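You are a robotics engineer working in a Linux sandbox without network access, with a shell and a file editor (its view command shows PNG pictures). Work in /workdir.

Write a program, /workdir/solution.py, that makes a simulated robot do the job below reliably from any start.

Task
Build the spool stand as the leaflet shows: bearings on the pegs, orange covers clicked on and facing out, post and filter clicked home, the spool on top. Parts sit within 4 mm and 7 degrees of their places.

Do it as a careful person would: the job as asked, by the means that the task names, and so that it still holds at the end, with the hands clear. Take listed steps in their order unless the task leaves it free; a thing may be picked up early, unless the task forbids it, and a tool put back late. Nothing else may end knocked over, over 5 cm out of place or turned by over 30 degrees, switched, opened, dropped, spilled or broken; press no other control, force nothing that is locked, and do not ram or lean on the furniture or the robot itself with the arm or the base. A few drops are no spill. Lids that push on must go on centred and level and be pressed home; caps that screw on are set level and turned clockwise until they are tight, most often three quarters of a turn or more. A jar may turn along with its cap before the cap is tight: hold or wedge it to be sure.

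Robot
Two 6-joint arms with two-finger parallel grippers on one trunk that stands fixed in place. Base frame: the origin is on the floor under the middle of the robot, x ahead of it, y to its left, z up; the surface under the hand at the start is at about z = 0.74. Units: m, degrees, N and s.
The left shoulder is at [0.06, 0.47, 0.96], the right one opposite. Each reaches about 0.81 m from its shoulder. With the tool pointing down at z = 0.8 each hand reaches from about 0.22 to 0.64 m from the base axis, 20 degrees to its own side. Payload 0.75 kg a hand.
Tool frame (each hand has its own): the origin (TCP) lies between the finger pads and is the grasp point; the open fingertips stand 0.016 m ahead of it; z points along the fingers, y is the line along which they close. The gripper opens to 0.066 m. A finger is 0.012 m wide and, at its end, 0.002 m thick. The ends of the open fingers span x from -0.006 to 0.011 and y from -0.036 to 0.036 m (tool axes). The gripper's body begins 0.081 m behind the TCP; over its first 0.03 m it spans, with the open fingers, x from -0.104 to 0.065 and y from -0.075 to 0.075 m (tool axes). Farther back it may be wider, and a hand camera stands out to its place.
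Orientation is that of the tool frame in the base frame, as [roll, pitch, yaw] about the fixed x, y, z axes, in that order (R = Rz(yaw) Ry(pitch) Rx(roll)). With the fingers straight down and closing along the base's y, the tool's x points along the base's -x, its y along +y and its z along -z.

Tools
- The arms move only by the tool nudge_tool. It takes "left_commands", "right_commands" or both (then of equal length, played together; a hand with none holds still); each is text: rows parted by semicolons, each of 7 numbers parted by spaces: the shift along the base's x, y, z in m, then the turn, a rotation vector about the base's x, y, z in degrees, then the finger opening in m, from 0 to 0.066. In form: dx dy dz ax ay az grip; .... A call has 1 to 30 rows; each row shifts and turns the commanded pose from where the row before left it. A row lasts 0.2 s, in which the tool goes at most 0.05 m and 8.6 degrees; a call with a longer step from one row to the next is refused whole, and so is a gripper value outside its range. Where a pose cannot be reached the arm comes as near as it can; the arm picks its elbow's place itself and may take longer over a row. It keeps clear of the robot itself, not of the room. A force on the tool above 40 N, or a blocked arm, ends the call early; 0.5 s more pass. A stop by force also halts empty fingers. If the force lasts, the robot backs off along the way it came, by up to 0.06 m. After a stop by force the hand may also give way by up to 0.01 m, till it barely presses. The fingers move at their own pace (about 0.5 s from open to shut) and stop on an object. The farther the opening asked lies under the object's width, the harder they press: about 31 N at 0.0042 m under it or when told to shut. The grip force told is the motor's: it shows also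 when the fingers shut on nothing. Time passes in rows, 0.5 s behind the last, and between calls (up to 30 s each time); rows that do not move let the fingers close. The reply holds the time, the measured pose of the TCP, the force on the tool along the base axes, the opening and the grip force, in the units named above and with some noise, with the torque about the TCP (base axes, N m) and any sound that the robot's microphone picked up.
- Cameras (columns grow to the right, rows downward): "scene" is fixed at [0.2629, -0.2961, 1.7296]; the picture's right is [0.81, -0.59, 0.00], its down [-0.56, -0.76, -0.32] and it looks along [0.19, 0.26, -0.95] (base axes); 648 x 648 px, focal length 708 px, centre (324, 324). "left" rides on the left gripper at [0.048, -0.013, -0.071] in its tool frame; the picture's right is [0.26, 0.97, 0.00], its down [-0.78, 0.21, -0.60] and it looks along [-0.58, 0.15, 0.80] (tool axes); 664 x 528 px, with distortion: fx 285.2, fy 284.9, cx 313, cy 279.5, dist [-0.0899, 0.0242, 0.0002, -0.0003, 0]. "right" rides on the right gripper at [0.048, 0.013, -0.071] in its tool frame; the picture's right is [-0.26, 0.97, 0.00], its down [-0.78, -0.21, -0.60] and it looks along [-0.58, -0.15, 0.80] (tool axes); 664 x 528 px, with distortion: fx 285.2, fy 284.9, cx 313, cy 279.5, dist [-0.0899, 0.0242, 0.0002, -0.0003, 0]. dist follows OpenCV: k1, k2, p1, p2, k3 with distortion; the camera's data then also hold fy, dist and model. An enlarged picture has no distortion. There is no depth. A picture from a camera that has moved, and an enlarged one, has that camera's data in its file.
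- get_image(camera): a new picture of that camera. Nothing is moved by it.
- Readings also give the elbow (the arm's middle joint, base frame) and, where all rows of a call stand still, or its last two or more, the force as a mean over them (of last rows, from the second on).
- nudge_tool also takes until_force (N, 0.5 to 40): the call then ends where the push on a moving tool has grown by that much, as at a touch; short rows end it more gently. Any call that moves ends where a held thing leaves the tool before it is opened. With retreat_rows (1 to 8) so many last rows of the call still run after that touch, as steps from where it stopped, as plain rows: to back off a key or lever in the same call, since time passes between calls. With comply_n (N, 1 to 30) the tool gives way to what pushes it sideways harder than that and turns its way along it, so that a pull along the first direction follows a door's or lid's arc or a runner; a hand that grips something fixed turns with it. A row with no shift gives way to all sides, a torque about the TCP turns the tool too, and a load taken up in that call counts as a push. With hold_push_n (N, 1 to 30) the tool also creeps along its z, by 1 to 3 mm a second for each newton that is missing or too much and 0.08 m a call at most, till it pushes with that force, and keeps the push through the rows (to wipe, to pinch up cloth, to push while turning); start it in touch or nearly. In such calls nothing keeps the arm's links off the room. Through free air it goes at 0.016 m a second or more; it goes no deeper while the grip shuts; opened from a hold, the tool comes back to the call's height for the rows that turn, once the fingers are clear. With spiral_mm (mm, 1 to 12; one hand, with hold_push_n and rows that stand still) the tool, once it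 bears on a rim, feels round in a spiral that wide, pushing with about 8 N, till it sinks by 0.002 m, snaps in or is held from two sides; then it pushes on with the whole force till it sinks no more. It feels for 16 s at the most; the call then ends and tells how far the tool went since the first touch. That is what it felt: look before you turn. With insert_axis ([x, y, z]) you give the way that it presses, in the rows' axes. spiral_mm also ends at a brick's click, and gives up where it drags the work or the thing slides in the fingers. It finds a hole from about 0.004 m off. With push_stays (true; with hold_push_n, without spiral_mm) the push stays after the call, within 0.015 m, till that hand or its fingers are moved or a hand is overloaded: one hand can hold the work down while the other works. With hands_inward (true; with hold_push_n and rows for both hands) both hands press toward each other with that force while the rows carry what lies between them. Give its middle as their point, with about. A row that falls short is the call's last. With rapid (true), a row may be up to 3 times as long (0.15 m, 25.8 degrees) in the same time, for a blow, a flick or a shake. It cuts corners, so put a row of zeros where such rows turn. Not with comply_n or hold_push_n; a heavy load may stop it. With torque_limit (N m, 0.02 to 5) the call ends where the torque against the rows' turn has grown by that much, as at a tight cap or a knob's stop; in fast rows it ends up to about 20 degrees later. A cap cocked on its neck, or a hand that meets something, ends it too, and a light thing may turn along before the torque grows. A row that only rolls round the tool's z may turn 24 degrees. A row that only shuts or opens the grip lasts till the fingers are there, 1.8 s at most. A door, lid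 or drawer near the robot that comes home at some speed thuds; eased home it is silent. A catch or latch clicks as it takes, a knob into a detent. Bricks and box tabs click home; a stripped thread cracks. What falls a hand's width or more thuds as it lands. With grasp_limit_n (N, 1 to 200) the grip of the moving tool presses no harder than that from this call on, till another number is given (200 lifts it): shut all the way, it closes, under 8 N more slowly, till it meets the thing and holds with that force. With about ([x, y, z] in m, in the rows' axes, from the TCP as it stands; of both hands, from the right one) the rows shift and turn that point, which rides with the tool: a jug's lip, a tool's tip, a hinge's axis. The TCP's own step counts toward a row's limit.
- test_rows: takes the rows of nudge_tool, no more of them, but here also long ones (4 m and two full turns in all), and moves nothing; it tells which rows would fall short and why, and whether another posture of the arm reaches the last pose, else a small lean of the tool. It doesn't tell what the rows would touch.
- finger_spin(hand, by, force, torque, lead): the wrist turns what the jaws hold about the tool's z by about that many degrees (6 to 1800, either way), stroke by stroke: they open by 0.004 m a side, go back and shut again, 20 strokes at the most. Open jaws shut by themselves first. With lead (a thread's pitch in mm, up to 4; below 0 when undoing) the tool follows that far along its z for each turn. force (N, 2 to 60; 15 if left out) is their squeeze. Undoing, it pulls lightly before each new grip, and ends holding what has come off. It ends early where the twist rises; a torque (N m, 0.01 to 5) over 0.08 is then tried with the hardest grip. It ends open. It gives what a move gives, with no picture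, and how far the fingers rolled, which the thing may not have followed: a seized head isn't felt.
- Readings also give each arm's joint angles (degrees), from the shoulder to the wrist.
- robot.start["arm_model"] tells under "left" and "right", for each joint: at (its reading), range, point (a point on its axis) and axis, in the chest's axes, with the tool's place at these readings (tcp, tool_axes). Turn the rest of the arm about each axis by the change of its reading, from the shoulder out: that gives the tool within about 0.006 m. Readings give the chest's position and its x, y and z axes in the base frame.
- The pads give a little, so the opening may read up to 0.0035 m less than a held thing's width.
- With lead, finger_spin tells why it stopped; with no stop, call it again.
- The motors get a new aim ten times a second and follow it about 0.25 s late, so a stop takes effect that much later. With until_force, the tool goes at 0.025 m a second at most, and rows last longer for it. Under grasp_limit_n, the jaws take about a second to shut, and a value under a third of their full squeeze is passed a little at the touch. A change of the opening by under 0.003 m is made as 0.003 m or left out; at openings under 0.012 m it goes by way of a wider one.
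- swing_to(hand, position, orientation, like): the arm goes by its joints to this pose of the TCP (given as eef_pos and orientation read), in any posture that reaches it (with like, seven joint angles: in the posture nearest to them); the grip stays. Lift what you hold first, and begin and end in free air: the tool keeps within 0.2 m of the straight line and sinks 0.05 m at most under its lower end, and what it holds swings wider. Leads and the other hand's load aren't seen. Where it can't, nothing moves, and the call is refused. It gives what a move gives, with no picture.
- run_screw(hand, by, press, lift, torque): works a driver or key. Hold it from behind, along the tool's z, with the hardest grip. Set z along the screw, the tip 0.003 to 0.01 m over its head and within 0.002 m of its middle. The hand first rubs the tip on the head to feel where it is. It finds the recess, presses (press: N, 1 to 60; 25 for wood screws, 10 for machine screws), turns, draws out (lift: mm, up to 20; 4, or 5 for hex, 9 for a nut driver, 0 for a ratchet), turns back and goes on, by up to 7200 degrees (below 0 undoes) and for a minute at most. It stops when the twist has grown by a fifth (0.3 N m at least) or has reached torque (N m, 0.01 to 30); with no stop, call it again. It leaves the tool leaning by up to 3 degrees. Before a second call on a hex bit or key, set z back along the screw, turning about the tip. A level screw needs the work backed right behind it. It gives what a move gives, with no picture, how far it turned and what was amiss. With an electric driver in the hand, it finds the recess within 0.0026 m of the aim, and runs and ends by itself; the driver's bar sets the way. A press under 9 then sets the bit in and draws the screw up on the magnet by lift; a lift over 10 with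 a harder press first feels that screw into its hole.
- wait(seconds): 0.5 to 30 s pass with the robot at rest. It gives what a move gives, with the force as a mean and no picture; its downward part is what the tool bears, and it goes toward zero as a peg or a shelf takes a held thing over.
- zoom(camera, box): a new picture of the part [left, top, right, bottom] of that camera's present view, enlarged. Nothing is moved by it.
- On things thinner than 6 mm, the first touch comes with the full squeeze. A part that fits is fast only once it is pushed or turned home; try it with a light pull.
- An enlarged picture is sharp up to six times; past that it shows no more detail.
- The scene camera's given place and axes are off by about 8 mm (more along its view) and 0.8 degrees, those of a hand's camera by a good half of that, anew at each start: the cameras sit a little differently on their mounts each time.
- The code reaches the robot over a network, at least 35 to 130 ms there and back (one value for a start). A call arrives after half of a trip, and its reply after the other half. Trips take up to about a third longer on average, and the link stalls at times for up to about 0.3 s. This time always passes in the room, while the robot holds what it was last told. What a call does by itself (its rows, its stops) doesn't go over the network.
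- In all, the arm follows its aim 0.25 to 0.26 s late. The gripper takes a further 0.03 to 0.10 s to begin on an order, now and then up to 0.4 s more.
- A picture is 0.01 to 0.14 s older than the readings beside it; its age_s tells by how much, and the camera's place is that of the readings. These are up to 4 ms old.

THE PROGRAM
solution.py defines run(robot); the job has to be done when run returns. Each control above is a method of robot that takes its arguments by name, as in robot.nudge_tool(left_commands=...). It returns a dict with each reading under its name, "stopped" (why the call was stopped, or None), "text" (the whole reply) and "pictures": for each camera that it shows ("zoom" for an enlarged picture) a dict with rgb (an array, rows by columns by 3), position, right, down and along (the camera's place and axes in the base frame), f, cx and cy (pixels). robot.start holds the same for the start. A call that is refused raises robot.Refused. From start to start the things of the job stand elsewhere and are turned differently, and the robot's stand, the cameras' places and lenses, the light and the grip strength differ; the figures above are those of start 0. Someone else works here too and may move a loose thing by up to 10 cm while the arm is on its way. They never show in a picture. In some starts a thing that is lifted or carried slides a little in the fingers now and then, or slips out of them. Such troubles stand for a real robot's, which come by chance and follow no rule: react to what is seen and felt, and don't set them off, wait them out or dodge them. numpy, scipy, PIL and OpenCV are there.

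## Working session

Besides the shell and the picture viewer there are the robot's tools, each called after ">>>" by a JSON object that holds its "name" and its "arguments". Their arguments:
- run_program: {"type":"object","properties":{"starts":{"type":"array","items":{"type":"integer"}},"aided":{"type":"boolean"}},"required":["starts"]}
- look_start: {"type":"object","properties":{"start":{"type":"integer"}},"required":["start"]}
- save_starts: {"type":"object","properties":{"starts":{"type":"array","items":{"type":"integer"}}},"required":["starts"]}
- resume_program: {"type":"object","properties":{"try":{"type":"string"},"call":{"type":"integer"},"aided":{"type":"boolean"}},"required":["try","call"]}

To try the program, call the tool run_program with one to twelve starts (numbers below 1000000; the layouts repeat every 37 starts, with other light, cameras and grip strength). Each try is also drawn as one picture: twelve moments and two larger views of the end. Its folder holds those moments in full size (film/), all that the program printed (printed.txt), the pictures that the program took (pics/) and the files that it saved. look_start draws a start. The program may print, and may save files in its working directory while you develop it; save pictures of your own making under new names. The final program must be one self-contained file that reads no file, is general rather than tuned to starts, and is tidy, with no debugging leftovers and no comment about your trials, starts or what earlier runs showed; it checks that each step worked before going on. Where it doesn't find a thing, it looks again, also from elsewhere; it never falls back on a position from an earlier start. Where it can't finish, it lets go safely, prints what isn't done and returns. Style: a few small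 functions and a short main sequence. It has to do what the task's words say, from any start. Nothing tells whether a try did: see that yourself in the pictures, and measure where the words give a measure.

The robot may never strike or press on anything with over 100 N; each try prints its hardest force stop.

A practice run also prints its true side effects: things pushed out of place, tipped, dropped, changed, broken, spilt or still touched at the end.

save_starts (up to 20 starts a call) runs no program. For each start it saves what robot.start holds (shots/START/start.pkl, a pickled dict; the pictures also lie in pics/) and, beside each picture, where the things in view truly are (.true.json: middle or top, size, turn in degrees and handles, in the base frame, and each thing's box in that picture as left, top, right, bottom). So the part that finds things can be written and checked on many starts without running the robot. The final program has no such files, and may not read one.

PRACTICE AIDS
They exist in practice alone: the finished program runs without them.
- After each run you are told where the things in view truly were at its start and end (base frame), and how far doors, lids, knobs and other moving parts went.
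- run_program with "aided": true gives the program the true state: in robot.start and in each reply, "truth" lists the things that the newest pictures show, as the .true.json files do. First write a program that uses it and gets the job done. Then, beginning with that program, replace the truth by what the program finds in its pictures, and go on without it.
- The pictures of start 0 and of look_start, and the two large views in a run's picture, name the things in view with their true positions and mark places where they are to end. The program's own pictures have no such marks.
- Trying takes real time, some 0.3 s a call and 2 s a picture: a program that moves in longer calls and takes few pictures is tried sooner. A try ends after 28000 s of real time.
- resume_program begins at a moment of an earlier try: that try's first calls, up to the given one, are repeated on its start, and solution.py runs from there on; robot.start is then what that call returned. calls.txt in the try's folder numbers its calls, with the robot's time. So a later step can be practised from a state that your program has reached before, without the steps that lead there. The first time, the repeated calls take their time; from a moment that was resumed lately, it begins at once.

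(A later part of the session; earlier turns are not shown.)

View /workdir/v/a.png

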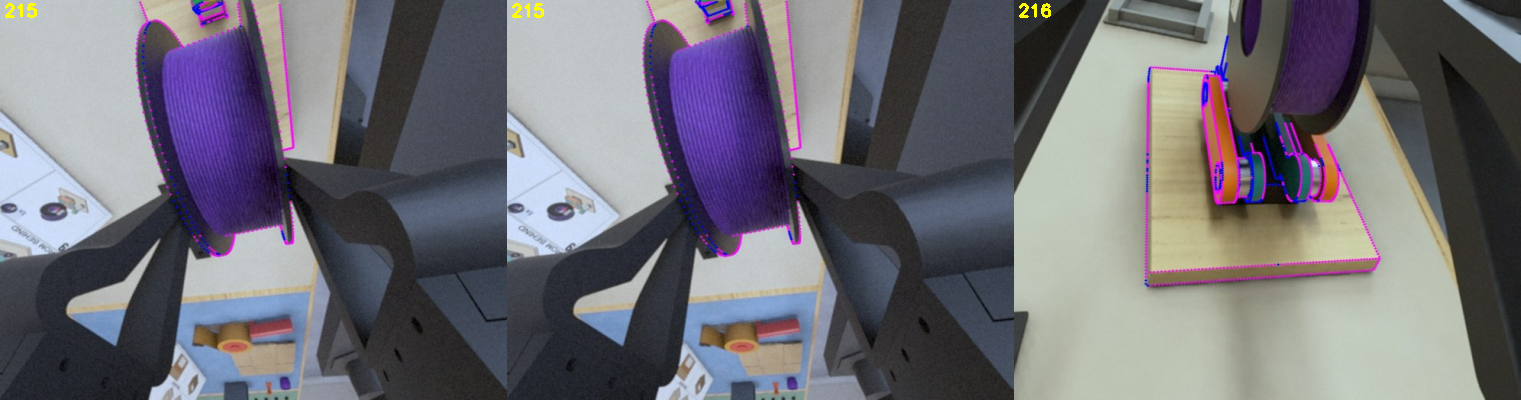

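```bash
cd /workdir && wc -l src/*.py && cat src/a_geom.py src/b_shapes.py src/c_parts.py
```

```text
   60 src/a_geom.py
  103 src/b_shapes.py
  115 src/c_parts.py
  264 src/d_vision.py
   49 src/e_kin.py
   93 src/f_survey.py
  241 src/g_plan.py
  165 src/h_arm.py
  151 src/i_cell.py
  327 src/j_skills.py
   70 src/k_main.py
 1638 total
import contextlib
import copy
import functools
import itertools

import cv2
import numpy as np
from scipy.optimize import least_squares
from scipy.spatial import ConvexHull
from scipy.spatial.transform import Rotation

# ---------------------------------------------------------------- geometry
# Lengths are in mm and angles in degrees; a pose is a 4 x 4 matrix.

X, Y, Z = np.eye(3)
SAME = np.eye(4)
TABLE = 740.0
norm, inv = np.linalg.norm, np.linalg.inv


def unit(v):
    return np.asarray(v, float) / (norm(v, axis=-1, keepdims=True) + 1e-12)


def pose(at=(0, 0, 0), axes=np.eye(3)):
    T = np.eye(4)
    T[:3, :3], T[:3, 3] = axes, at
    return T


def turn(vector, about=(0, 0, 0)):
    R = cv2.Rodrigues(np.radians(np.asarray(vector, float)))[0]
    return pose(about - R @ np.asarray(about, float), R)


def facing(z, y, at=(0, 0, 0)):
    """The pose with this z axis and a y axis as near to the given one as can be."""
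    z = unit(z)
    x = unit(np.cross(y, z))
    return pose(at, np.c_[x, np.cross(z, x), z])


def apply(T, points):
    return np.asarray(points, float) @ T[:3, :3].T + T[:3, 3]


def gap(A, B):
    """The shift and the rotation vector that take pose A to pose B."""
    R = Rotation.from_matrix(B[:3, :3] @ A[:3, :3].T)
    return np.r_[B[:3, 3] - A[:3, 3], R.as_rotvec(degrees=True)]


def moved(T, step):
    return pose(T[:3, 3] + step[:3], turn(step[3:])[:3, :3] @ T[:3, :3])


def angle(a, b):
    return np.degrees(np.arccos(np.clip(unit(a) @ unit(b), -1, 1)))


# ------------------------------------------------------------------ shapes

def box(x, y, z):
    """Corners of a box; a single number stands for the range from minus to plus it."""
    return np.array(list(itertools.product(*[(-r, r) if np.isscalar(r) else r for r in (x, y, z)])), float)


def rectangle(x, y, z):
    return box(x, y, [z])[[0, 1, 3, 2]]


def ring(radius, z, x=0.0, sides=36):
    a = np.linspace(0, 2 * np.pi, sides, endpoint=False)
    return np.c_[x + radius * np.cos(a), radius * np.sin(a), np.full(sides, z)]


def drum(radius, z, x=0.0, sides=36):
    return np.vstack([ring(radius, h, x, sides) for h in z])


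def along_edges(edges, spacing):
    """Rows of point, direction and whatever else is known of an edge, at even steps along each."""
    rows = []
    for a, b, *known in edges:
        n = max(1, round(norm(b - a) / spacing))
        rows.append(np.c_[a + np.outer((np.arange(n) + 0.5) / n, b - a), [np.hstack([unit(b - a), *known])] * n])
    return np.vstack(rows)


class Shape:
    """Convex solids (colour, corners) with flat marks on them (colour, outline, normal)."""

    def __init__(self, solids, marks=(), spacing=1.5):
        self.colours = np.array([item[0] for item in [*solids, *marks]])
        self.corners = np.vstack([corners for _, corners in solids])
        self.low, self.high = self.corners.min(0), self.corners.max(0)
        self.middle = (self.low + self.high) / 2
        self.radius = norm(self.corners - self.middle, axis=1).max()
        self.planes, edges = [], []
        for k, (_, corners) in enumerate(solids):
            hull = ConvexHull(corners)
            normals = hull.equations[:, :3]
            self.planes.append(np.unique(hull.equations.round(4), axis=0))
            edges += [(*corners[np.delete(hull.simplices[i], side)], normals[i], normals[j], normals[i] + normals[j], k)
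                      for (i, side), j in np.ndenumerate(hull.neighbors) if j > i and normals[i] @ normals[j] < 0.9999]
        self.skin = np.r_[self.corners, along_edges(edges, 2 * spacing)[:, :3]]
        for k, (_, outline, normal) in enumerate(marks, len(solids)):
            edges += [(a, b, normal, normal, unit(a - outline.mean(0)), k) for a, b in zip(outline, np.roll(outline, 1, 0))]
        rows = along_edges(edges, spacing)
        for k, planes in enumerate(self.planes):
            buried = (rows[:, :3] @ planes[:, :3].T + planes[:, 3]).max(1) < 0.05
            rows = rows[~buried | (rows[:, -1] == k) | (rows[:, -1] >= len(solids))]
        self.points, self.tangents, self.n1, self.n2, self.outward = np.split(rows[:, :-1], 5, axis=1)
        self.colour, self.printed = self.colours[rows[:, -1].astype(int)], rows[:, -1] >= len(solids)

    def distance(self, points, limit):
        """How near the points come to the solids (own axes), at most the limit."""
        near = points[((points > self.low - limit) & (points < self.high + limit)).all(1)]
        if not len(near):
            return limit
        return min(limit, *((near @ planes[:, :3].T + planes[:, 3]).max(1).min() for planes in self.planes))

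    def hides(self, eye, points):
        """Which points lie behind one of the solids as seen from the eye (own axes)."""
        hidden = np.zeros(len(points), bool)
        rays = points - eye
        ends = 1 - 0.6 / norm(rays, axis=1)
        for planes in self.planes:
            height = planes[:, :3] @ eye + planes[:, 3] + 0.05
            slope = rays @ planes[:, :3].T
            t = -height / np.where(abs(slope) < 1e-9, 1e-9, slope)
            enter = np.where(slope < 0, t, 0).max(1, initial=0)
            hidden |= (height.max() > 0) & (enter < np.minimum(np.where(slope >= 0, t, 1).min(1, initial=1), ends))
        return hidden


class Body:
    """A shape at a pose."""

    def __init__(self, shape, at=None):
        self.shape, self.pose = shape, at

    @property
    def middle(self):
        return apply(self.pose, self.shape.middle)


def shift_all(bodies, change):
    for body in bodies:
        body.pose = change @ body.pose


def clearance(these, those, limit):
    """The least distance between two sets of bodies, at most the limit."""
    for a, b in itertools.product(these, those):
        if norm(a.middle - b.middle) < a.shape.radius + b.shape.radius + limit:
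            T = inv(a.pose) @ b.pose
            limit = b.shape.distance(apply(inv(T), a.shape.skin), a.shape.distance(apply(T, b.shape.skin), limit))
            if limit < 0:
                break
    return limit


# ------------------------------------------------------------------- parts

def lying(rotation, height=0.0):
    return turn(rotation), height


FLAT = lying(0 * X)


class Kind(Shape):
    """A shape that can be looked for.

    clue: a colour, where that is on the part, and about how wide it shows.
    rests: each way in which it may lie, the usual one first, as a turn and a height over the table.
    twins: turns that leave it the same.
    pinches: a point, an axis and a width at which fingers can hold it. depths: how far their tips go past that point.
    sure: the share of its outline that has to show from afar. yaws: the headings at which it is looked for.
    """

    def __init__(self, name, solids, marks=(), clue=None, rests=(FLAT,), twins=(SAME,), pinches=(), depths=(1, 3, 6),
                 sure=0.4, yaws=range(0, 360, 10), spacing=1.5):
        super().__init__(solids, marks, spacing)
        self.name, self.clue, self.sure, self.yaws = name, clue, sure, yaws
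        self.twins, self.pinches, self.depths = twins, pinches, depths
        self.rests = [pose((TABLE + height - apply(T, self.corners)[:, 2].min()) * Z) @ T for T, height in rests]


def on_sheet(outline):
    return apply(pose([0, -96.5, 0]) @ turn(54.3 * X), outline)


def across(points):
    return points[:, [0, 2, 1]]


HALF_TURNS, HALF_ROUND = (SAME, turn(180 * Z)), range(0, 180, 10)
SHEET = turn(54.3 * X)[:3, 2]

BASE = Kind(
    'base',
    [('wood', box(70, (-119.8, 74.9), (3.5, 15))), ('black', box(26.5, 32, (15, 33.4))),
     ('black', box(14, (-107.3, -85.3), (15, 29.4)))],
    [('any', rectangle(5.1, 26.9, 33.4) + 13.25 * s * X, Z) for s in (-1, 1)]
    + [('any', rectangle(9.75, 6.7, 29.4) - 96.3 * Y, Z)],
    clue=('black', (0, 0, 28), 62), rests=[lying(0 * X, 3.5)], spacing=2)
FRAME = Kind(
    'frame',
    [('teal', corners) for corners in [
        drum(14, (0, 7), -40), drum(14, (0, 7), 40), box(40, (-14, 1.9), (0, 7)), box(21.9, (-13.9, -4.2), (7, 15.3)),
        np.r_[box(25, (-32.2, -14), (0, 7)), box(23.65, (-34, -14), (1, 6))],
        *(np.r_[drum(3.8, (7, 19.4), x, 16), ring(3.15, 20.5, x, 16)] for x in (-40, 40))]],
    clue=('teal', (0, -10, 7), 56), rests=[FLAT, lying(155 * X), lying(-90 * X), lying(-129 * X)],
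    pinches=[((0, -24, 5.5), X, 50), ((0, -16, 5.5), Y, 36), ((-39, 0, 5.5), Y, 28), ((39, 0, 5.5), Y, 28),
             ((0, -8, 7.6), Z, 15.3), ((0, -25, 3.5), Z, 7)])
COVER = Kind(
    'cover', [('orange', np.r_[drum(14, (0, 9), -40), drum(14, (0, 9), 40)])],
    [('any', ring(radius, 9, x), Z) for x in (-40, 40) for radius in (7.7, 8.7)],
    clue=('orange', (0, 0, 6), 56), rests=[FLAT, lying(180 * X), lying(90 * X)], twins=HALF_TURNS, yaws=HALF_ROUND,
    pinches=[((x, 0, 6), Y, 28) for x in (-35, 0, 35)] + [((0, y, 4.5), Z, 9) for y in (-9, 9)])
BEARING = Kind(
    'bearing', [('steel', drum(11, (-3.5, 3.5)))],
    [(colour, ring(radius, 3.5 * s), s * Z) for s in (-1, 1) for colour, radius in (('red', 9.3), ('steel', 6))],
    clue=('red', (0, 0, 3.5), 12), rests=[FLAT, lying(90 * X)], yaws=range(0, 180, 20),
    twins=[turn(a * Z) @ flip for a in range(0, 360, 15) for flip in (SAME, turn(180 * X))],
    pinches=[((0, 0, z), X, 22) for z in (0, 2.5)], depths=(3, 5.5), sure=0.28)
POST = Kind(
    'post',
    [('white', box(11, 8, (14, 58))), ('white', box(8, 5, (0, 14))),
     ('white', np.r_[box(6, 3.25, (58, 67)), box(5.2, 2.45, (58, 68.5))])],
    clue=('grey', (0, 0, 36), 36), rests=[lying(90 * X), lying(90 * Y)], twins=HALF_TURNS,
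    pinches=[((0, 0, z), axis, width) for z in (50, 25) for axis, width in ((X, 22), (Y, 16))])
FILTER = Kind(
    'filter', [('green', box(11.2, 10.2, (0, 17.6))), ('green', across(drum(11, (-12, 12))) + 23.6 * Z)],
    [('wood', across(ring(8.4, 12.5 * s)) + 23.6 * Z, s * Y) for s in (-1, 1)],
    clue=('green', (0, 0, 17), 30), rests=[lying(90 * Y), lying(82 * X), FLAT], twins=HALF_TURNS,
    pinches=[((0, 0, 9), X, 22.4), ((0, 0, 9), Y, 20.4), ((0, 0, 23.6), Y, 25), ((0, 0, 21), X, 22.4)])
SPOOL = Kind(
    'spool',
    [('black', drum(70, (19.65, 22.5), 0, 72)), ('black', drum(70, (-22.5, -19.65), 0, 72)),
     ('purple', drum(58, (-19.65, 19.65), 0, 72))],
    [('any', ring(26, 22.5 * s), s * Z) for s in (-1, 1)],
    clue=('purple', (0, 0, 0), 60), rests=[lying(90 * X, 7), lying(90 * X), FLAT], twins=(SAME, turn(180 * Y)),
    pinches=[((0, 52, 0), Z, 45)], depths=[6], spacing=3)
RACK = Kind('rack', [('black', box(98, 18, (0, 5)))] + [('', drum(6, (5, 12), x, 8)) for x in (-78, -26, 26, 78)],
            clue=('black', (0, 0, 5), 78), yaws=HALF_ROUND, twins=HALF_TURNS, spacing=3)
HOLDER_SOLIDS = [('dull', box(25, 25, (0, 5))), ('dull', box(14, 11, (5, 19)))]
HOLDER = Kind('holder', HOLDER_SOLIDS)
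HELD_POST = Kind('post in its holder', [*HOLDER_SOLIDS, ('white', box(11, 8, (19, 63.5))), ('white', box(6, 3.25, (63.5, 74)))],
                 clue=('grey', (0, 0, 15), 56), yaws=HALF_ROUND)
CHOCK = Kind('chock', [('', box(55, 36, (0, 20)))], spacing=4)
LEAFLET = Kind(
    'leaflet', [('pale', np.r_[on_sheet(box(210, (0, 326), [0])), box(210, [96.5], [0])])],
    [('black', on_sheet(rectangle((104, 171), (27, 67), 0)), SHEET), ('wood', on_sheet(rectangle((79, 174), (10, 84), 0)), SHEET),
     ('black', on_sheet(ring(23, 0) + [-19, 66, 0]), SHEET), ('black', on_sheet(ring(16, 0) + [-147, 59, 0]), SHEET)],
    clue=('purple', on_sheet([-24, 68, 0]), 18), yaws=range(-130, -46, 4), spacing=8)

SHELVES = {BASE: 15, RACK: 12}
STAND = Body(Shape([('', box((-100, 172), 500, (700, 834)))], spacing=10), SAME)
NEIGHBOUR = Shape([('', box((200, 900), (0, 400), (700, 805)))], spacing=10)
WRIST = Shape([('', box((120, 330), 38, 38))], spacing=6)
PALM = Shape([('', corners) for corners in [
    box((-25, 35), 80, (-109, -75)), box((35, 70), 31, (-105, -65)), box((-117, -57), 32, (-140, -87)),
    box((-57, -20), 20, (-135, -76)), box(43, 40, (-240, -104))]], spacing=4)
PADS, EYE = pose([3.6, 0, 12]), np.array([48, 0, -71])


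@functools.cache
def fingers(opening):
    sections = [box(x, np.add(y, opening / 2), [z]) for x, y, z in [
        ((-1.4, 8.6), (0, 2), 16), ((-14.1, 15.7), (3.5, 17.5), -20), ((-17, 17.3), (4.3, 21), -28),
        ((-27, 28), (6, 25.5), -48), (20, (6.5, 25.5), -72)]]
    pieces = [('black', sections[:2]), ('', sections[1:3]), ('', sections[2:])]
    return Shape([(colour, np.vstack(piece) * [1, s, 1]) for colour, piece in pieces for s in (-1, 1)])
```

```bash
cd /workdir && cat src/d_vision.py src/e_kin.py
```

```text
# ------------------------------------------------------------------ vision

# Hue, tolerance and least chroma of each colour, where the table counts as neutral.
HUES = {'red': (26, 14, 0.12), 'orange': (52, 12, 0.14), 'wood': (72, 25, 0.04), 'green': (173, 20, 0.15),
        'teal': (211, 19, 0.13), 'grey': (250, 45, 0.025), 'purple': (290, 18, 0.12)}


def ramp(x, low, high):
    return np.clip((x - low) / (high - low), 0, 1)


class View:
    """A picture without distortion, with the pose of its camera and the fingers in front of it."""

    def __init__(self, picture, table_colour, at, mount, fingers):
        self.rgb = np.float32(picture['rgb'] / table_colour)
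        self.soft = cv2.GaussianBlur(self.rgb, (0, 0), 0.7)
        self.f, self.centre = picture['f'], np.array([picture['cx'], picture['cy']]) - 0.5
        self.size = np.array(self.rgb.shape[1::-1])
        self.pose, self.mount, self.fingers = at, mount, fingers
        self.maps = {}

    def project(self, points):
        local = apply(inv(self.pose), points)
        depth = np.maximum(local[..., 2:], 1.0)
        return self.f * local[..., :2] / depth + self.centre, depth[..., 0]

    def onto(self, pixel, height):
        """Where the ray through a pixel comes down to this height."""
        ray = self.pose[:3, :3] @ np.r_[(pixel - self.centre) / self.f, 1]
        return self.pose[:3, 3] + ray * (height - self.pose[2, 3]) / min(ray[2], -1e-3)

    def likeness(self, colour):
        """How much each pixel looks like a colour, from 0 to 1."""
        if colour not in self.maps:
            rgb = self.soft
            if colour == 'grey':
                rgb = rgb / (cv2.medianBlur(np.uint8(np.clip(rgb, 0, 1.7) * 150), 121) / 150 + 0.01)
            r, g, b = np.moveaxis(rgb / (rgb.sum(2, keepdims=True) + 0.15), 2, 0)
            chroma = (r - g) / 2 ** 0.5 + 1j * (r + g - 2 * b) / 6 ** 0.5
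            lit = ramp(self.soft.max(2), 0.25, 0.4)
            if colour in HUES:
                hue, tolerance, least = HUES[colour]
                off = abs(np.angle(chroma * np.exp(-1j * np.radians(hue)), deg=True))
                like = ramp(off / tolerance, 1.3, 0.7) * ramp(abs(chroma) / least, 0.5, 1) * (lit if least < 0.1 else 1)
            elif colour == 'black':
                like = ramp(rgb.max(2), 0.7, 0.4)
            elif colour == 'pale':
                like = ramp(abs(chroma), 0.14, 0.09) * lit
            elif colour in ('white', 'dull'):
                like = self.likeness('pale') * (ramp(rgb[..., 2], -0.3, 1.35) if colour == 'white' else ramp(rgb[..., 0], 1.3, 0.5))
            else:
                like = 1 - self.likeness('red') if colour == 'steel' else np.ones_like(lit)
            self.maps[colour] = np.float32(like)
        return self.maps[colour]


def sample(image, spots):
    return cv2.remap(image, np.float32(spots), None, cv2.INTER_LINEAR, borderMode=cv2.BORDER_REPLICATE)


def in_front(view, body, others):
    """Those of the others that may hide some of a body."""
    eye = view.pose[:3, 3]
    ray = body.middle - eye
    return [other for other in others for way in [other.middle - eye]
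            if norm(way - ray * np.clip(way @ ray / (ray @ ray), 0, 1)) < other.shape.radius + body.shape.radius]


class Edges:
    """The edge points of a body that a view should show."""

    def __init__(self, view, body, others=()):
        self.view, self.body, shape = view, body, body.shape
        rays = unit(apply(inv(body.pose), view.pose[:3, 3]) - shape.points)
        c1, c2 = (rays * shape.n1).sum(1), (rays * shape.n2).sum(1)
        crease = (np.minimum(c1, c2) > 0.1) & (((shape.n1 * shape.n2).sum(1) < 0.85) | shape.printed)
        index = np.flatnonzero(((c1 * c2 < 0) & ~shape.printed | crease) & (shape.colour != ''))
        self.whole = len(index)
        world = apply(body.pose, shape.points[index])
        pixel, depth = view.project(world)
        shown = ((pixel > 3) & (pixel < view.size - 4)).all(1) & (depth > 15)
        for other in {body, *in_front(view, body, [*others, Body(view.fingers, view.pose @ inv(view.mount))])}:
            back = inv(other.pose)
            shown[shown] = ~other.shape.hides(apply(back, view.pose[:3, 3]), apply(back, world[shown]))
        index, world, self.pixel = index[shown], world[shown], pixel[shown]
        self.points, self.colour, self.count = shape.points[index], shape.colour[index], len(index)
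        self.border = (~crease | shape.printed)[index] & (self.colour != 'any')
        self.scale = view.f / np.median(depth[shown]) if self.count else 1.0
        self.along, outward = (unit(view.project(world + 0.1 * v[index] @ body.pose[:3, :3].T)[0] - self.pixel)
                               for v in (shape.tangents, shape.outward))
        self.normal = self.along[:, ::-1] * [1, -1]
        self.normal *= np.where((self.normal * outward).sum(1) < 0, -1, 1)[:, None]

    def likeness(self, spots, chosen=slice(None)):
        """How much the picture has each point's own colour at that point's row of spots."""
        like = np.zeros(spots.shape[:2], np.float32)
        for colour in set(self.colour[chosen]):
            own = self.colour[chosen] == colour
            like[own] = sample(self.view.likeness(colour), spots[own])
        return like

    def contrast(self, shifts, step):
        """The mean contrast across the borders for each of some shifts across the picture."""
        chosen = np.flatnonzero(self.border)[::1 + self.border.sum() // 90]
        sides = [np.float32(self.pixel[chosen, None] + self.scale * (shifts + way * step * self.normal[chosen, None])) for way in (-1, 1)]
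        inner, outer = (self.likeness(side, chosen) for side in sides)
        change = np.square(np.subtract(*(sample(self.view.soft, side) for side in sides))) @ np.ones(3, np.float32)
        least = np.where(self.colour[chosen, None] == 'steel', 0, -1)
        return (np.maximum(inner - outer, least) + 0.5 * inner * outer * change / (change + 0.15 ** 2)).mean(0)

    def scan(self, reach):
        """Note the picture's edges within reach of each point."""
        self.step = step = max(1.0, reach * self.scale / 14)
        n = max(5, int(reach * self.scale / step)) + 4
        offsets = step * np.arange(-n, n + 1)
        spots = self.pixel[:, None] + offsets[:, None] * self.normal[:, None]
        soft = cv2.GaussianBlur(self.view.rgb, (0, 0), 0.8 * step)
        strip = np.mean([sample(soft, spots + k * step * self.along[:, None]) for k in (-1.5, 0, 1.5)], 0)
        slope = norm(strip[:, 2:] - strip[:, :-2], axis=2)
        before, peak, after = slope[:, 1:-3], slope[:, 2:-2], slope[:, 3:-1]
        self.offsets = offsets[3:-3] + step * np.clip((after - before) / (4 * peak - 2 * before - 2 * after + 1e-6), -0.5, 0.5)
        like = self.likeness(spots)
        inner, outer = like[:, :-6], like[:, 6:]
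        self.strength = (peak > before) * (peak >= after) * peak ** 2 / (peak ** 2 + 0.06 ** 2) * inner * np.where(
            self.border[:, None], 1 - 0.6 * outer, 0.5 * outer)
        return self

    def match(self, width):
        """For each point: where it is, how far its edge lies off, a weight, and the direction of that."""
        view = self.view
        world = apply(self.body.pose, self.points)
        pixel, depth = view.project(world)
        off = self.offsets - ((pixel - self.pixel) * self.normal).sum(1)[:, None]
        weights = self.strength * np.exp(-0.5 * (off / max(width * self.scale, 0.8 * self.step)) ** 2)
        total = weights.sum(1)
        slant = -((pixel - view.centre) * self.normal).sum(1) / view.f
        off = (weights * off).sum(1) / (total + 1e-9) * depth / view.f
        return world, off, total / (total + 0.25), np.c_[self.normal, slant] @ view.pose[:3, :3].T

    def found(self):
        """How many of the border points lie on an edge of the picture."""
        return int(np.sum(self.match(0.3)[2][self.border] > 0.4))


class Group:
    """Bodies and views that move as one; the spread is how far they may be off along and about the pivot's axes."""

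    def __init__(self, members, pivot, spread):
        self.members, self.pivot, self.total = members, pivot, np.zeros(6)
        self.prior = (np.asarray(spread, float) + 1e-4) ** -2

    def move(self, step):
        self.total = self.total + step
        shift_all(self.members, self.pivot @ moved(SAME, step) @ inv(self.pivot))

    def shift(self, way):
        self.move(np.r_[way @ self.pivot[:3, :3], 0, 0, 0])

    def slopes(self, edges, points, directions):
        """How each kind of move takes edge points along their directions, as their view sees it."""
        axes, sign = self.pivot[:3, :3], (edges.body in self.members) - (edges.view in self.members)
        return sign * np.c_[directions @ axes, np.radians(np.cross(points - self.pivot[:3, 3], directions)) @ axes]


def fit(views, bodies, groups, reach, others=()):
    """Move the groups till the bodies' edges lie on the pictures' edges; gives the matched edges."""
    prior = np.concatenate([group.prior for group in groups])
    while True:
        edges = [Edges(view, body, [*bodies, *others]) for view in views for body in bodies
                 if any((body in group.members) != (view in group.members) for group in groups)]
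        edges = [e.scan(reach) for e in edges if e.count]
        for width in reach * np.array([0.6, 0.6, 0.45, 0.45, 0.3, 0.3, 0.2, 0.2]):
            H, g = np.diag(prior), -prior * np.concatenate([group.total for group in groups])
            for e in edges:
                world, off, weight, direction = e.match(width)
                J = np.hstack([group.slopes(e, world, direction) for group in groups])
                weight = weight / (0.15 + 1.0 / e.scale + 0.3 * width) ** 2
                H += J.T @ (J * weight[:, None])
                g += J.T @ (weight * off)
            for group, step in zip(groups, np.linalg.solve(H, g).reshape(-1, 6)):
                group.move(step)
        if reach < 1.3:
            return edges
        reach /= 2


def support(edges, body, doubt=5):
    """The share of a body's border that the pictures bear out."""
    own = [e for e in edges if e.body is body]
    return sum(e.found() for e in own) / (sum(e.border.sum() for e in own) + doubt)


def merit(edges):
    """A score by which to choose between fits: it gains with each edge point that is found and loses with each other."""
    return sum((e.match(0.3)[2] - 0.35).sum() for e in edges)


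def best_fit(views, body, group, starts, others):
    """Fit a body from one starting step after another till the views bear it out well, and keep the best fit."""
    first, results = body.pose, []
    for start in starts:
        body.pose, group.total = first, np.zeros(6)
        group.move(start)
        group.shift(align(views[0], [body], 4, others)[1])
        edges = fit(views, [body], [group], 2, others)
        results.append((merit(edges) - 3 * (group.prior @ group.total ** 2) ** 0.5, support(edges, body), body.pose, group.total))
        _, share, body.pose, group.total = max(results, key=lambda r: r[0])
        if share > 0.8 - 0.02 * len(results):
            return


def align(view, bodies, reach, others=()):
    """The shift of bodies across the picture at which their colours suit it best, as (contrast, shift)."""
    edges = [e for body in bodies for e in [Edges(view, body, [*bodies, *others])] if e.border.sum() > 7]
    if not edges:
        return 0.0, np.zeros(3)
    shifts = np.stack(np.meshgrid(*[np.linspace(-reach, reach, 17)] * 2), 2).reshape(-1, 2)
    contrast = np.average([e.contrast(shifts, max(1.0, reach / 8)) for e in edges], 0, [e.border.sum() ** 0.5 for e in edges])
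    best = np.argmax(contrast - 0.03 * norm(shifts, axis=1) / reach)
    return contrast[best], view.pose[:3, :2] @ shifts[best]


def ground(spot, known):
    """How far over the table the base or the rack would hold a thing at this spot."""
    for body in known:
        own = apply(inv(body.pose), spot)
        if body.shape in SHELVES and ((body.shape.low < own) & (own < body.shape.high))[:2].all():
            return SHELVES[body.shape]
    return 0


def resting(view, kind, rests, pixel, point, known):
    """For each way of lying, the poses at all headings at which a point of a thing shows at a pixel."""
    for rest, height in itertools.product(rests, (0, *SHELVES.values())):
        own = apply(rest, point)
        spot = view.onto(pixel, own[2] + height)
        if ground(spot, known) == height:
            yield [turn(yaw * Z, spot) @ pose(spot - own) @ rest for yaw in kind.yaws]


def patches(view, kind, rests, known):
    """The resting poses of a kind at the patches of its colour that have about its size."""
    colour, point, size = kind.clue
    _, _, stats, centres = cv2.connectedComponentsWithStats(np.uint8(view.likeness(colour) > 0.5))
    for area, centre in zip(stats[1:, 4], centres[1:]):
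        for guesses in resting(view, kind, rests, centre, point, known) if area > 12 else []:
            spot = apply(guesses[0], point)
            width = area ** 0.5 * view.project(spot)[1] / view.f
            taken = any(other.shape.distance(apply(inv(other.pose), [spot]), 5) < 1 for other in known)
            if 0.45 < width / size < 1.8 and 200 < spot[0] < 850 and -780 < spot[1] < 430 and not taken:
                yield guesses


def sightings(view, kind, places, spread, known=(), count=1):
    """The matched edges of a thing for the headings at which it suits each of some places best."""
    reach = np.clip(0.5 * kind.radius, 8, kind.clue[2])
    for guesses in places:
        contrast, shifts = zip(*(align(view, [Body(kind, guess)], reach, known) for guess in guesses))
        peaks = np.flatnonzero(contrast >= np.maximum(0.1, np.maximum(np.roll(contrast, 1), np.roll(contrast, -1))))
        for k in sorted(peaks, key=lambda k: -contrast[k])[:count]:
            middle = apply(guesses[k], kind.middle)
            body = Body(kind, pose(view.onto(view.project(middle + shifts[k])[0], middle[2]) - middle) @ guesses[k])
            yield from fit([view], [body], [Group([body], pose(body.middle), spread)], max(3, kind.radius / 7), known)


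# -------------------------------------------------------------- kinematics

LIMITS = np.array([[-175, 175], [-100, 68], [27, 172], [-165, 165], [10, 118], [-165, 165]], float)
UPPER_ARM, ELBOW_BEND, FOREARM, HAND = 305.94, 11.31, 300.0, 199.8
WEIGHTS, GIVE = np.array([0, 0, 2.08, 0, -0.41, 0, 1]) / 1.745, np.array([0, 0.17, 0.2, 0.21, 0.03, 0])
TOOL = pose(HAND * X, np.c_[-Z, Y, X])


def shoulder(side):
    """The side is 1 for the right arm and -1 for the left."""
    return np.array([59.7, -470.0 * side, 960.2])


def links(side, q):
    """The poses of an arm's six links and of its tool."""
    steps = [pose(shoulder(side)) @ turn(side * q[0] * Z), turn(q[1] * Y), pose([60, 0, 300]) @ turn((q[2] - 90) * Y),
             turn(side * q[3] * X), pose(FOREARM * X) @ turn(q[4] * Y), turn(side * q[5] * X), TOOL]
    return list(itertools.accumulate(steps, np.matmul))


def forward(side, q):
    return links(side, q)[-1]


def backward(side, T):
    """The joint angles for a tool pose, with the elbow up; stretched out if it is too far."""
    wrist = T[:3, 3] - HAND * T[:3, 2] - shoulder(side)
    d, a, b = norm(wrist), UPPER_ARM, FOREARM
    heading = np.degrees(np.arctan2(wrist[1], wrist[0]))
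    rise, near, bend = np.degrees(np.arccos(np.clip(
        [wrist[2] / d, (a * a + d * d - b * b) / (2 * a * d), (a * a + b * b - d * d) / (2 * a * b)], -1, 1)))
    R = (turn(heading * Z) @ turn((rise - near - bend + 90) * Y))[:3, :3].T @ T[:3, :3] @ TOOL[:3, :3].T
    wrist = [side * np.arctan2(R[1, 0], -R[2, 0]), np.arccos(np.clip(R[0, 0], -1, 1)), side * np.arctan2(R[0, 1], R[0, 2])]
    return np.r_[side * heading, rise - near - ELBOW_BEND, 180 + ELBOW_BEND - bend, np.degrees(wrist)]


def sag(side, q):
    """How far the arm's weight pulls each joint from its aim."""
    heights = np.array([[link[2, 3] for link in links(side, q + step)] for step in np.eye(7, 6)]) @ WEIGHTS
    return GIVE * (heights[6] - heights[:6])


def strain(side, T):
    """A cost that grows as a tool pose takes the joints to their limits."""
    q = backward(side, T)
    slack = np.minimum(q - LIMITS[:, 0], LIMITS[:, 1] - q)
    return np.exp(-slack / 12).sum() + (q[3] / 150) ** 2 + (q[5] / 300) ** 2 if slack.min() > 0 else np.inf
```

```bash
cd /workdir && cat src/f_survey.py src/g_plan.py
```

```text
# ------------------------------------------------------------------ survey

ON_TABLE = [10, 10, 0.3, 0.1, 0.1, 8]
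COUNTS = {BASE: 1, SPOOL: 1, RACK: 1, FRAME: 2, COVER: 2}


def landmarks(views):
    """The clear sightings in views that may be centimetres off, as (edges, thing, twin)."""
    seen = []
    for kind, count in COUNTS.items():
        found = [e for view in views for e in sightings(view, kind, patches(view, kind, kind.rests[:1], []), [20, 20, 20, 5, 5, 10])
                 if e.count > 0.6 * e.whole]
        things = []
        for e in sorted(found, key=lambda e: -support([e], e.body)):
            if support([e], e.body) < 0.75:
                break
            alike = [(norm(gap(thing.pose, e.body.pose @ twin) * [1, 1, 0, 0, 0, 1.5]), thing, twin)
                     for thing in things for twin in kind.twins]
            distance, thing, twin = min(alike, key=lambda a: a[0], default=(np.inf, None, None))
            if distance < 60:
                seen.append((e, thing, twin))
            elif len(things) < count:
                own = e.body.pose @ inv(kind.rests[0])
                yaw = np.degrees(np.arctan2(own[1, 1], own[0, 1])) - 90
                things.append(Body(kind, pose(e.body.pose[:3, 3] * [1, 1, 0]) @ turn(yaw * Z) @ kind.rests[0]))
                seen.append((e, things[-1], SAME))
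    return seen


def calibrate(arms, views, doubt):
    """Find how far each joint is from its reading: all views have to agree on what lies where on the table."""
    marks = []
    for e, thing, twin in landmarks(views):
        world, off, weight, _ = e.match(0.3)
        pixel, depth = e.view.project(world)
        pixel += (off * e.view.f / depth)[:, None] * e.normal
        marks.append((e, thing, apply(inv(twin), e.points), pixel, 8 * weight / e.count ** 0.5))
    things, usual = {thing: thing.pose for _, thing, *_ in marks}, np.array([arm.usual_offsets for arm in arms])
    spread = np.r_[doubt * np.tile([1.0, 0.8, 0.8, 2.5, 1.5, 2.5], 2), np.tile([1, 1, 1, 0.2, 0.2, 0.2], len(views)), np.full(3 * len(things), 100)]

    def misfit(x):
        offsets, shakes, slides = np.split(x * spread, [12, 12 + 6 * len(views)])
        for arm, offset in zip(arms, usual + offsets.reshape(2, 6)):
            arm.offsets = arm.usual_offsets = offset
        for view, shake in zip(views, shakes.reshape(-1, 6)):
            view.pose = moved(forward(view.arm.side, view.reading + view.arm.offsets) @ view.mount, shake)
        for (thing, start), (dx, dy, yaw) in zip(things.items(), slides.reshape(-1, 3)):
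            thing.pose = moved(start, [dx, dy, 0, 0, 0, yaw])
        return np.concatenate([x, *(((e.view.project(apply(thing.pose, points))[0] - pixel) * e.normal).sum(1) * weight
                                    for e, thing, points, pixel, weight in marks)])
    misfit(least_squares(misfit, np.zeros(len(spread)), loss='soft_l1', max_nfev=25).x)


def fit_all(views, body, others):
    """Fit a body on the table to all views, each of which may be a little off; gives the matched edges."""
    views = [copy.copy(view) for view in views]
    groups = [Group([view], pose(body.middle), [1, 1, 1, 0.3, 0.3, 0.3]) for view in views]
    return fit(views, [body], [Group([body], pose(body.middle), ON_TABLE), *groups], 4, others)


def confirm(views, body, others):
    """Fit a body on the table, and give the share of it that the views bear out."""
    edges = fit_all(views, body, others)
    return support(edges, body, 0.5 * max([e.whole for e in edges], default=1))


def plausible(edges, known):
    """Whether enough of a sighted thing is in view, and it isn't inside a known one."""
    return edges.count > 0.4 * edges.whole and clearance([edges.body], known, 0) > -2 - edges.body.shape.radius / 15


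def find(views, kind, rests, known):
    """The things of a kind that the views show, as (support, body), best first."""
    found = [(confirm(views, e.body, known), e.body) for view in views
             for e in sightings(view, kind, patches(view, kind, rests, known), ON_TABLE, known)
             if support([e], e.body) > 0.25 and plausible(e, known)]
    best = []
    for share, body in sorted(found, key=lambda f: -f[0]):
        if all(norm((body.middle - other.middle)[:2]) > 15 for _, other in best):
            best.append((share, body))
    return best


def recognise(close, views, body, known):
    """From an enlarged view of something that was found, and the others: how it lies, as (support, body)."""
    kind = body.shape
    places = resting(close, kind, kind.rests, close.project(body.middle)[0], kind.middle, known)
    seen = [e for e in sightings(close, kind, places, ON_TABLE, known, 3) if plausible(e, known)]
    fits = [fit_all([close, *views], e.body, known) for e in sorted(seen, key=lambda e: -merit([e]))[:3]]
    best = max(filter(None, fits), key=merit, default=None)
    return (support(best[:1], best[0].body), best[0].body) if best else (0.0, body)


# ---------------------------------------------------------------- planning

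class Trouble(Exception):
    """A step has not worked."""


def hand(T, opening):
    return [Body(fingers(round(opening)), T), Body(PALM, T)]


def backed(T, distance):
    return T @ pose(-distance * Z)


def bottom(bodies):
    return min(apply(body.pose, body.shape.corners)[:, 2].min() for body in bodies)


def room(bodies, obstacles, limit):
    """How far bodies stay from the table and the obstacles, at most the limit."""
    return clearance(bodies, obstacles, min(limit, bottom(bodies) - TABLE))


def hidden(part, eye, others):
    """The share of a part that other bodies hide from an eye."""
    points = apply(part.pose, part.shape.skin[::1 + len(part.shape.skin) // 60])
    return np.any([other.shape.hides(apply(inv(other.pose), eye), apply(inv(other.pose), points)) for other in others], 0).mean()


def crowding(free):
    return 6 * np.exp(-free / 1.5) if free > 1.0 else np.inf


def cheapest(options, extra_cost, count, slack=0.0):
    """The best few of (cost, option), with an extra cost that is only worked out where it can matter."""
    best = []
    for cost, option in sorted(options, key=lambda o: o[0])[:3000]:
        if cost + slack >= (best[-1][0] if len(best) == count else np.inf):
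            break
        cost += extra_cost(option)
        if cost < np.inf:
            best = sorted([*best, (cost, option)], key=lambda o: o[0])[:count]
    return best


def choose(ranked, purpose):
    """The first of some (cost, option)."""
    if not ranked or ranked[0][0] == np.inf:
        raise Trouble(f'there is no way to {purpose}')
    return ranked[0][1]


class Grasp:
    """A pose of the tool in a part's axes and the part's width there; closing may twist the part."""

    def __init__(self, tool, width, twist=0, plain=None):
        self.tool, self.width, self.twist, self.plain = tool, width, twist, tool if plain is None else plain
        self.original = self
        self.opening = 66 if twist else min(66, width + 12)

    def on(self, part):
        T = part.pose @ self.tool
        return turn(self.twist * Z, (T @ PADS)[:3, 3]) @ T

    def twin(self, twin):
        grasp = Grasp(twin @ self.tool, self.width, 0, twin @ self.plain)
        grasp.original = self
        return grasp

    def slipped(self, tool):
        return Grasp(tool, self.width, 0, self.plain)

    def squared(self):
        """The nearest tool pose at which both pads lie flat on the part."""
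        pads, axis = self.tool @ PADS, self.plain[:3, 1]
        z, at = pads[:3, 2], pads[:3, 3]
        return facing(z - axis * (z @ axis), axis, at - axis * ((at - self.plain[:3, 3]) @ axis)) @ inv(PADS)


@functools.cache
def grasps(kind):
    """All (cost, grasp) in which the hand touches a part with its fingertips alone."""
    found = {}
    for (point, axis, width), sign, swing, depth in itertools.product(kind.pinches, (1, -1), range(0, 360, 15), kind.depths):
        tool = pose(point) @ turn(swing * axis) @ facing(np.roll(axis, 1), sign * axis) @ pose([-3.6, 0, depth - 16])
        if clearance(hand(tool, width + 8), [Body(kind, SAME)], 4) > 3.3:
            edge_on = kind is BEARING and max(0, 3 - 6 * abs(unit(apply(tool, EYE))[2]))
            for grasp in map(Grasp(tool, width).twin, kind.twins):
                found[tuple((grasp.tool + 0.0123).round(1).flat)] = 1.5 / (depth + 1) + edge_on, grasp
    return list(found.values())


def posture(side, T):
    """A cost of a tool pose near the table, least with the fingers straight down and the joints at ease."""
    return (angle(T[:3, 2], -Z) / 45) ** 2 + strain(side, T) if T[2, 2] < -0.45 else np.inf


def access(side, T, opening, obstacles):
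    """The cost of bringing a hand to a pose along its fingers."""
    free = min(room(hand(backed(T, distance), opening), obstacles, 6) for distance in (0, 10, 30))
    return crowding(free) + 0.3 * strain(side, backed(T, 50))


def picks(side, part, choices, obstacles):
    """The best of the (cost, grasp) to pick a part up."""
    options = [(cost + posture(side, grasp.on(part)) + abs(twist) / 5, grasp)
               for cost, plain in choices if abs((part.pose @ plain.tool)[2, 1]) < 0.3
               for twist in (range(-30, 31, 15) if part.shape in (FRAME, COVER) else [0])
               for grasp in [Grasp(plain.tool, plain.width, twist)]]

    def extra_cost(grasp):
        T = grasp.on(part)
        closing = [Body(fingers(round(width)), T) for width in np.arange(grasp.width, grasp.opening, 8)]
        return (access(side, T, grasp.opening, obstacles) + crowding(clearance(hand(T, grasp.opening), [part], 6))
                + (np.inf if clearance(closing, obstacles, 1) < 0.5 else 0))
    return cheapest(options, extra_cost, 120, 0.5)


def drags(part, obstacles):
    """The best (cost, (side, tool pose, way)) to drag a part with the shut fingertips on top of it."""
    options = []
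    for (point, *_), side, lean, roll in itertools.product(part.shape.pinches, (1, -1), range(0, 51, 10), range(0, 360, 45)):
        spot = apply(part.pose, point)
        while part.shape.distance(apply(inv(part.pose), [spot]), 3) < 3:
            spot += Z
        outward = unit((spot - shoulder(side)) * [1, 1, 0])
        T = facing(np.tan(np.radians(lean)) * outward - Z, outward, spot) @ turn(roll * Z) @ pose([-3.6, 0, -16])
        cost = posture(side, T) if spot[2] < TABLE + 45 else np.inf
        options += [(cost + norm((spot + way)[:2] - [400, -250 * side]) / 20, (side, T, way)) for way in ring(70, 0, sides=12)]

    def extra_cost(option):
        side, T, way = option
        free = [clearance([Body(part.shape, step @ part.pose), *hand(step @ T, 0)], obstacles, 30)
                for share in (0.3, 0.6, 1) for step in [pose(share * way + 2 * Z)]]
        return access(side, backed(T, 4), 0, [part, *obstacles]) + crowding(min(free)) + (30 - free[-1]) / 5 + strain(side, pose(way) @ T)
    return cheapest(options, extra_cost, 1)


def placings(side, holds, seat, obstacles, count):
    """The best of the (cost, grasp) to put a part into its seat."""
    def extra_cost(grasp):
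        start, end = (seat.goal(out) @ grasp.tool for out in (seat.depth + 8, seat.stop))
        return (access(side, end, grasp.width + 6, obstacles) + 0.3 * strain(side, start)
                + crowding(room(hand(start, grasp.width) + hand(end, grasp.width), obstacles, 6)))
    return cheapest([(cost + posture(side, seat.goal() @ grasp.tool), grasp) for cost, grasp in holds], extra_cost, count, 0.3)


def meeting(kind, side, first, second, obstacles):
    """The cost and the part's pose for a hand-over from the arm on this side."""
    sharing = crowding(clearance(hand(first.tool, first.opening), hand(second.tool, second.opening), 9) - 2)
    if sharing == np.inf:
        return np.inf, None
    sharing += 4 * hidden(Body(kind, SAME), apply(backed(second.tool, 25), EYE), hand(first.tool, first.width))
    a, b = first.tool[:3, 2], second.tool[:3, 2]
    own = facing(a + b + 0.01 * first.tool[:3, 0], side * (a - b), (first.tool[:3, 3] + second.tool[:3, 3]) / 2)
    options = []
    for at, pitch, yaw in itertools.product([(400, 30, 890), (380, 0, 960)], range(-60, 61, 30), (-25, 0, 25)):
        P = pose(at) @ turn(yaw * Z) @ turn(pitch * Y) @ facing(-Z, Y) @ inv(own)
        options.append((strain(side, P @ first.tool) + strain(-side, P @ second.tool) + (pitch / 90) ** 2 + (at[2] - 890) / 100, P))
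    best = cheapest(options, lambda P: crowding(room(hand(P @ first.tool, 66) + hand(P @ second.tool, 66), obstacles, 30) - 20), 1)
    return (sharing + best[0][0] / 3, best[0][1]) if best else (np.inf, None)


def hand_over_cost(kind, side, holds, takes, obstacles, later=lambda grasp: 0.0):
    """The cost and the two grasps of the best hand-over between two lists of (cost, grasp)."""
    between = np.degrees(np.arccos(0.99999 * np.inner(*([grasp.tool[:3, 2] for _, grasp in them] for them in (holds, takes)))))
    costs = np.add.outer([cost for cost, _ in holds], [cost for cost, _ in takes]) + 2 + ((between - 130) / 60) ** 2
    options = [(costs[i, j], (holds[i][1], takes[j][1])) for i, j in zip(*np.nonzero(between > 80))]

    def extra_cost(pair):
        cost = meeting(kind, side, *pair, obstacles)[0]
        return cost + later(pair[1].original) if cost < np.inf else cost
    return (cheapest(options, extra_cost, 1, 0.7) or [(np.inf, (None, None))])[0]


def route(holds, choices, seat, obstacles):
    """From lists of (cost, grasp) for each side: the side and grasp that lead to a seat most easily.

    The third value is the grasp with which the other hand has to take over, or None.
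    """
    kind, found = seat.kind, [(np.inf, None)]
    holds = {side: own for side, own in holds.items() if own}
    for side, own in holds.items():
        alike = {grasp.twin(twin): (cost, grasp) for cost, grasp in own for twin in kind.twins}
        for cost, best in placings(side, [(cost, twin) for twin, (cost, _) in alike.items()], seat, obstacles, 1):
            found.append((cost, (side, alike[best][1], None)))
    if min(cost for cost, _ in found) < 5:
        return min(found, key=lambda o: o[0])
    last = {side: [(cost, grasp.twin(twin)) for cost, grasp in placings(side, choices, seat, obstacles, 10)
                   for twin in kind.twins] for side in (1, -1)}
    for side, own in holds.items():
        if last[-side]:
            cost, pair = hand_over_cost(kind, side, own[:40], last[-side], obstacles)
            found.append((cost, (side, *pair)))
    for side, own in holds.items():
        if last[side] and min(cost for cost, _ in found) > (least := last[side][0][0] + 2.5) + own[0][0] + 4:
            cost, pair = hand_over_cost(kind, side, own[:5], choices, obstacles, functools.cache(
                lambda grasp: hand_over_cost(kind, -side, [(0, grasp)], last[side], obstacles)[0] - least))
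            found.append((cost + least, (side, *pair)))
    return min(found, key=lambda o: o[0])


class Seat:
    """Where a kind of part belongs on another; it goes in against that one's z axis.

    Measured from home, the part first touches at depth, is surely in at bite, and is let go at stop.
    play is how far it may shift and turn in there.
    """

    def __init__(self, kind, on, at, depth=0, bite=0, stop=0, play=(0.2, 0.2, 2, 1, 1, 1)):
        self.kind, self.on, self.at = kind, on, at
        self.depth, self.bite, self.stop, self.play = depth, bite, stop, play
        self.part, self.done, self.tried, self.drags = None, False, [], 0

    def choices(self):
        """The (cost, grasp) for its part, dearer where they are like ones that have been tried in vain."""
        costs, choices = zip(*grasps(self.kind))
        tools = np.array([grasp.tool for grasp in choices])
        for grasp in self.tried:
            apart = np.min([norm((tools - twin @ grasp.tool) * [60, 60, 60, 1], axis=(1, 2)) for twin in self.kind.twins], 0)
            costs += np.exp(-apart / 40)
        return list(zip(costs, choices))

    def goal(self, out=0.0):
        return self.on.part.pose @ pose(out * Z) @ self.at

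    def miss(self, part):
        """How far a part stands out of this seat, and how far it is off to the side where it has to go in."""
        off = gap(self.at, inv(self.on.part.pose) @ part.pose)
        reach = {FRAME: 25, COVER: 40, POST: 8, FILTER: 6, SPOOL: 45}.get(self.kind, 0)
        return off[2], norm([*off[:2], reach * np.radians(off[5])])


def leaflet_steps(base):
    frames = [Seat(FRAME, base, facing(s * X, Z, (9.75 * s, 0, 49.5)), 18, 3, 0, (0.7, 0.7, 1, 2.5, 0.7, 1)) for s in (1, -1)]
    rollers = [seat for frame in frames for seat in [
        *(Seat(BEARING, frame, pose((x, 0, 10.5)), 13.5, 12.4, 10) for x in (-40, 40)), Seat(COVER, frame, pose(15.45 * Z), 5, 2.6, 1)]]
    post = Seat(POST, base, pose((0, -96.3, 15.4)), 14, 11)
    return [*frames, *rollers, post, Seat(FILTER, post, pose(58 * Z), 10.5, 7.5), Seat(SPOOL, base, facing(X, Z, (0, 0, 119.9)), 4, 2, 0, [2] * 6)]
```

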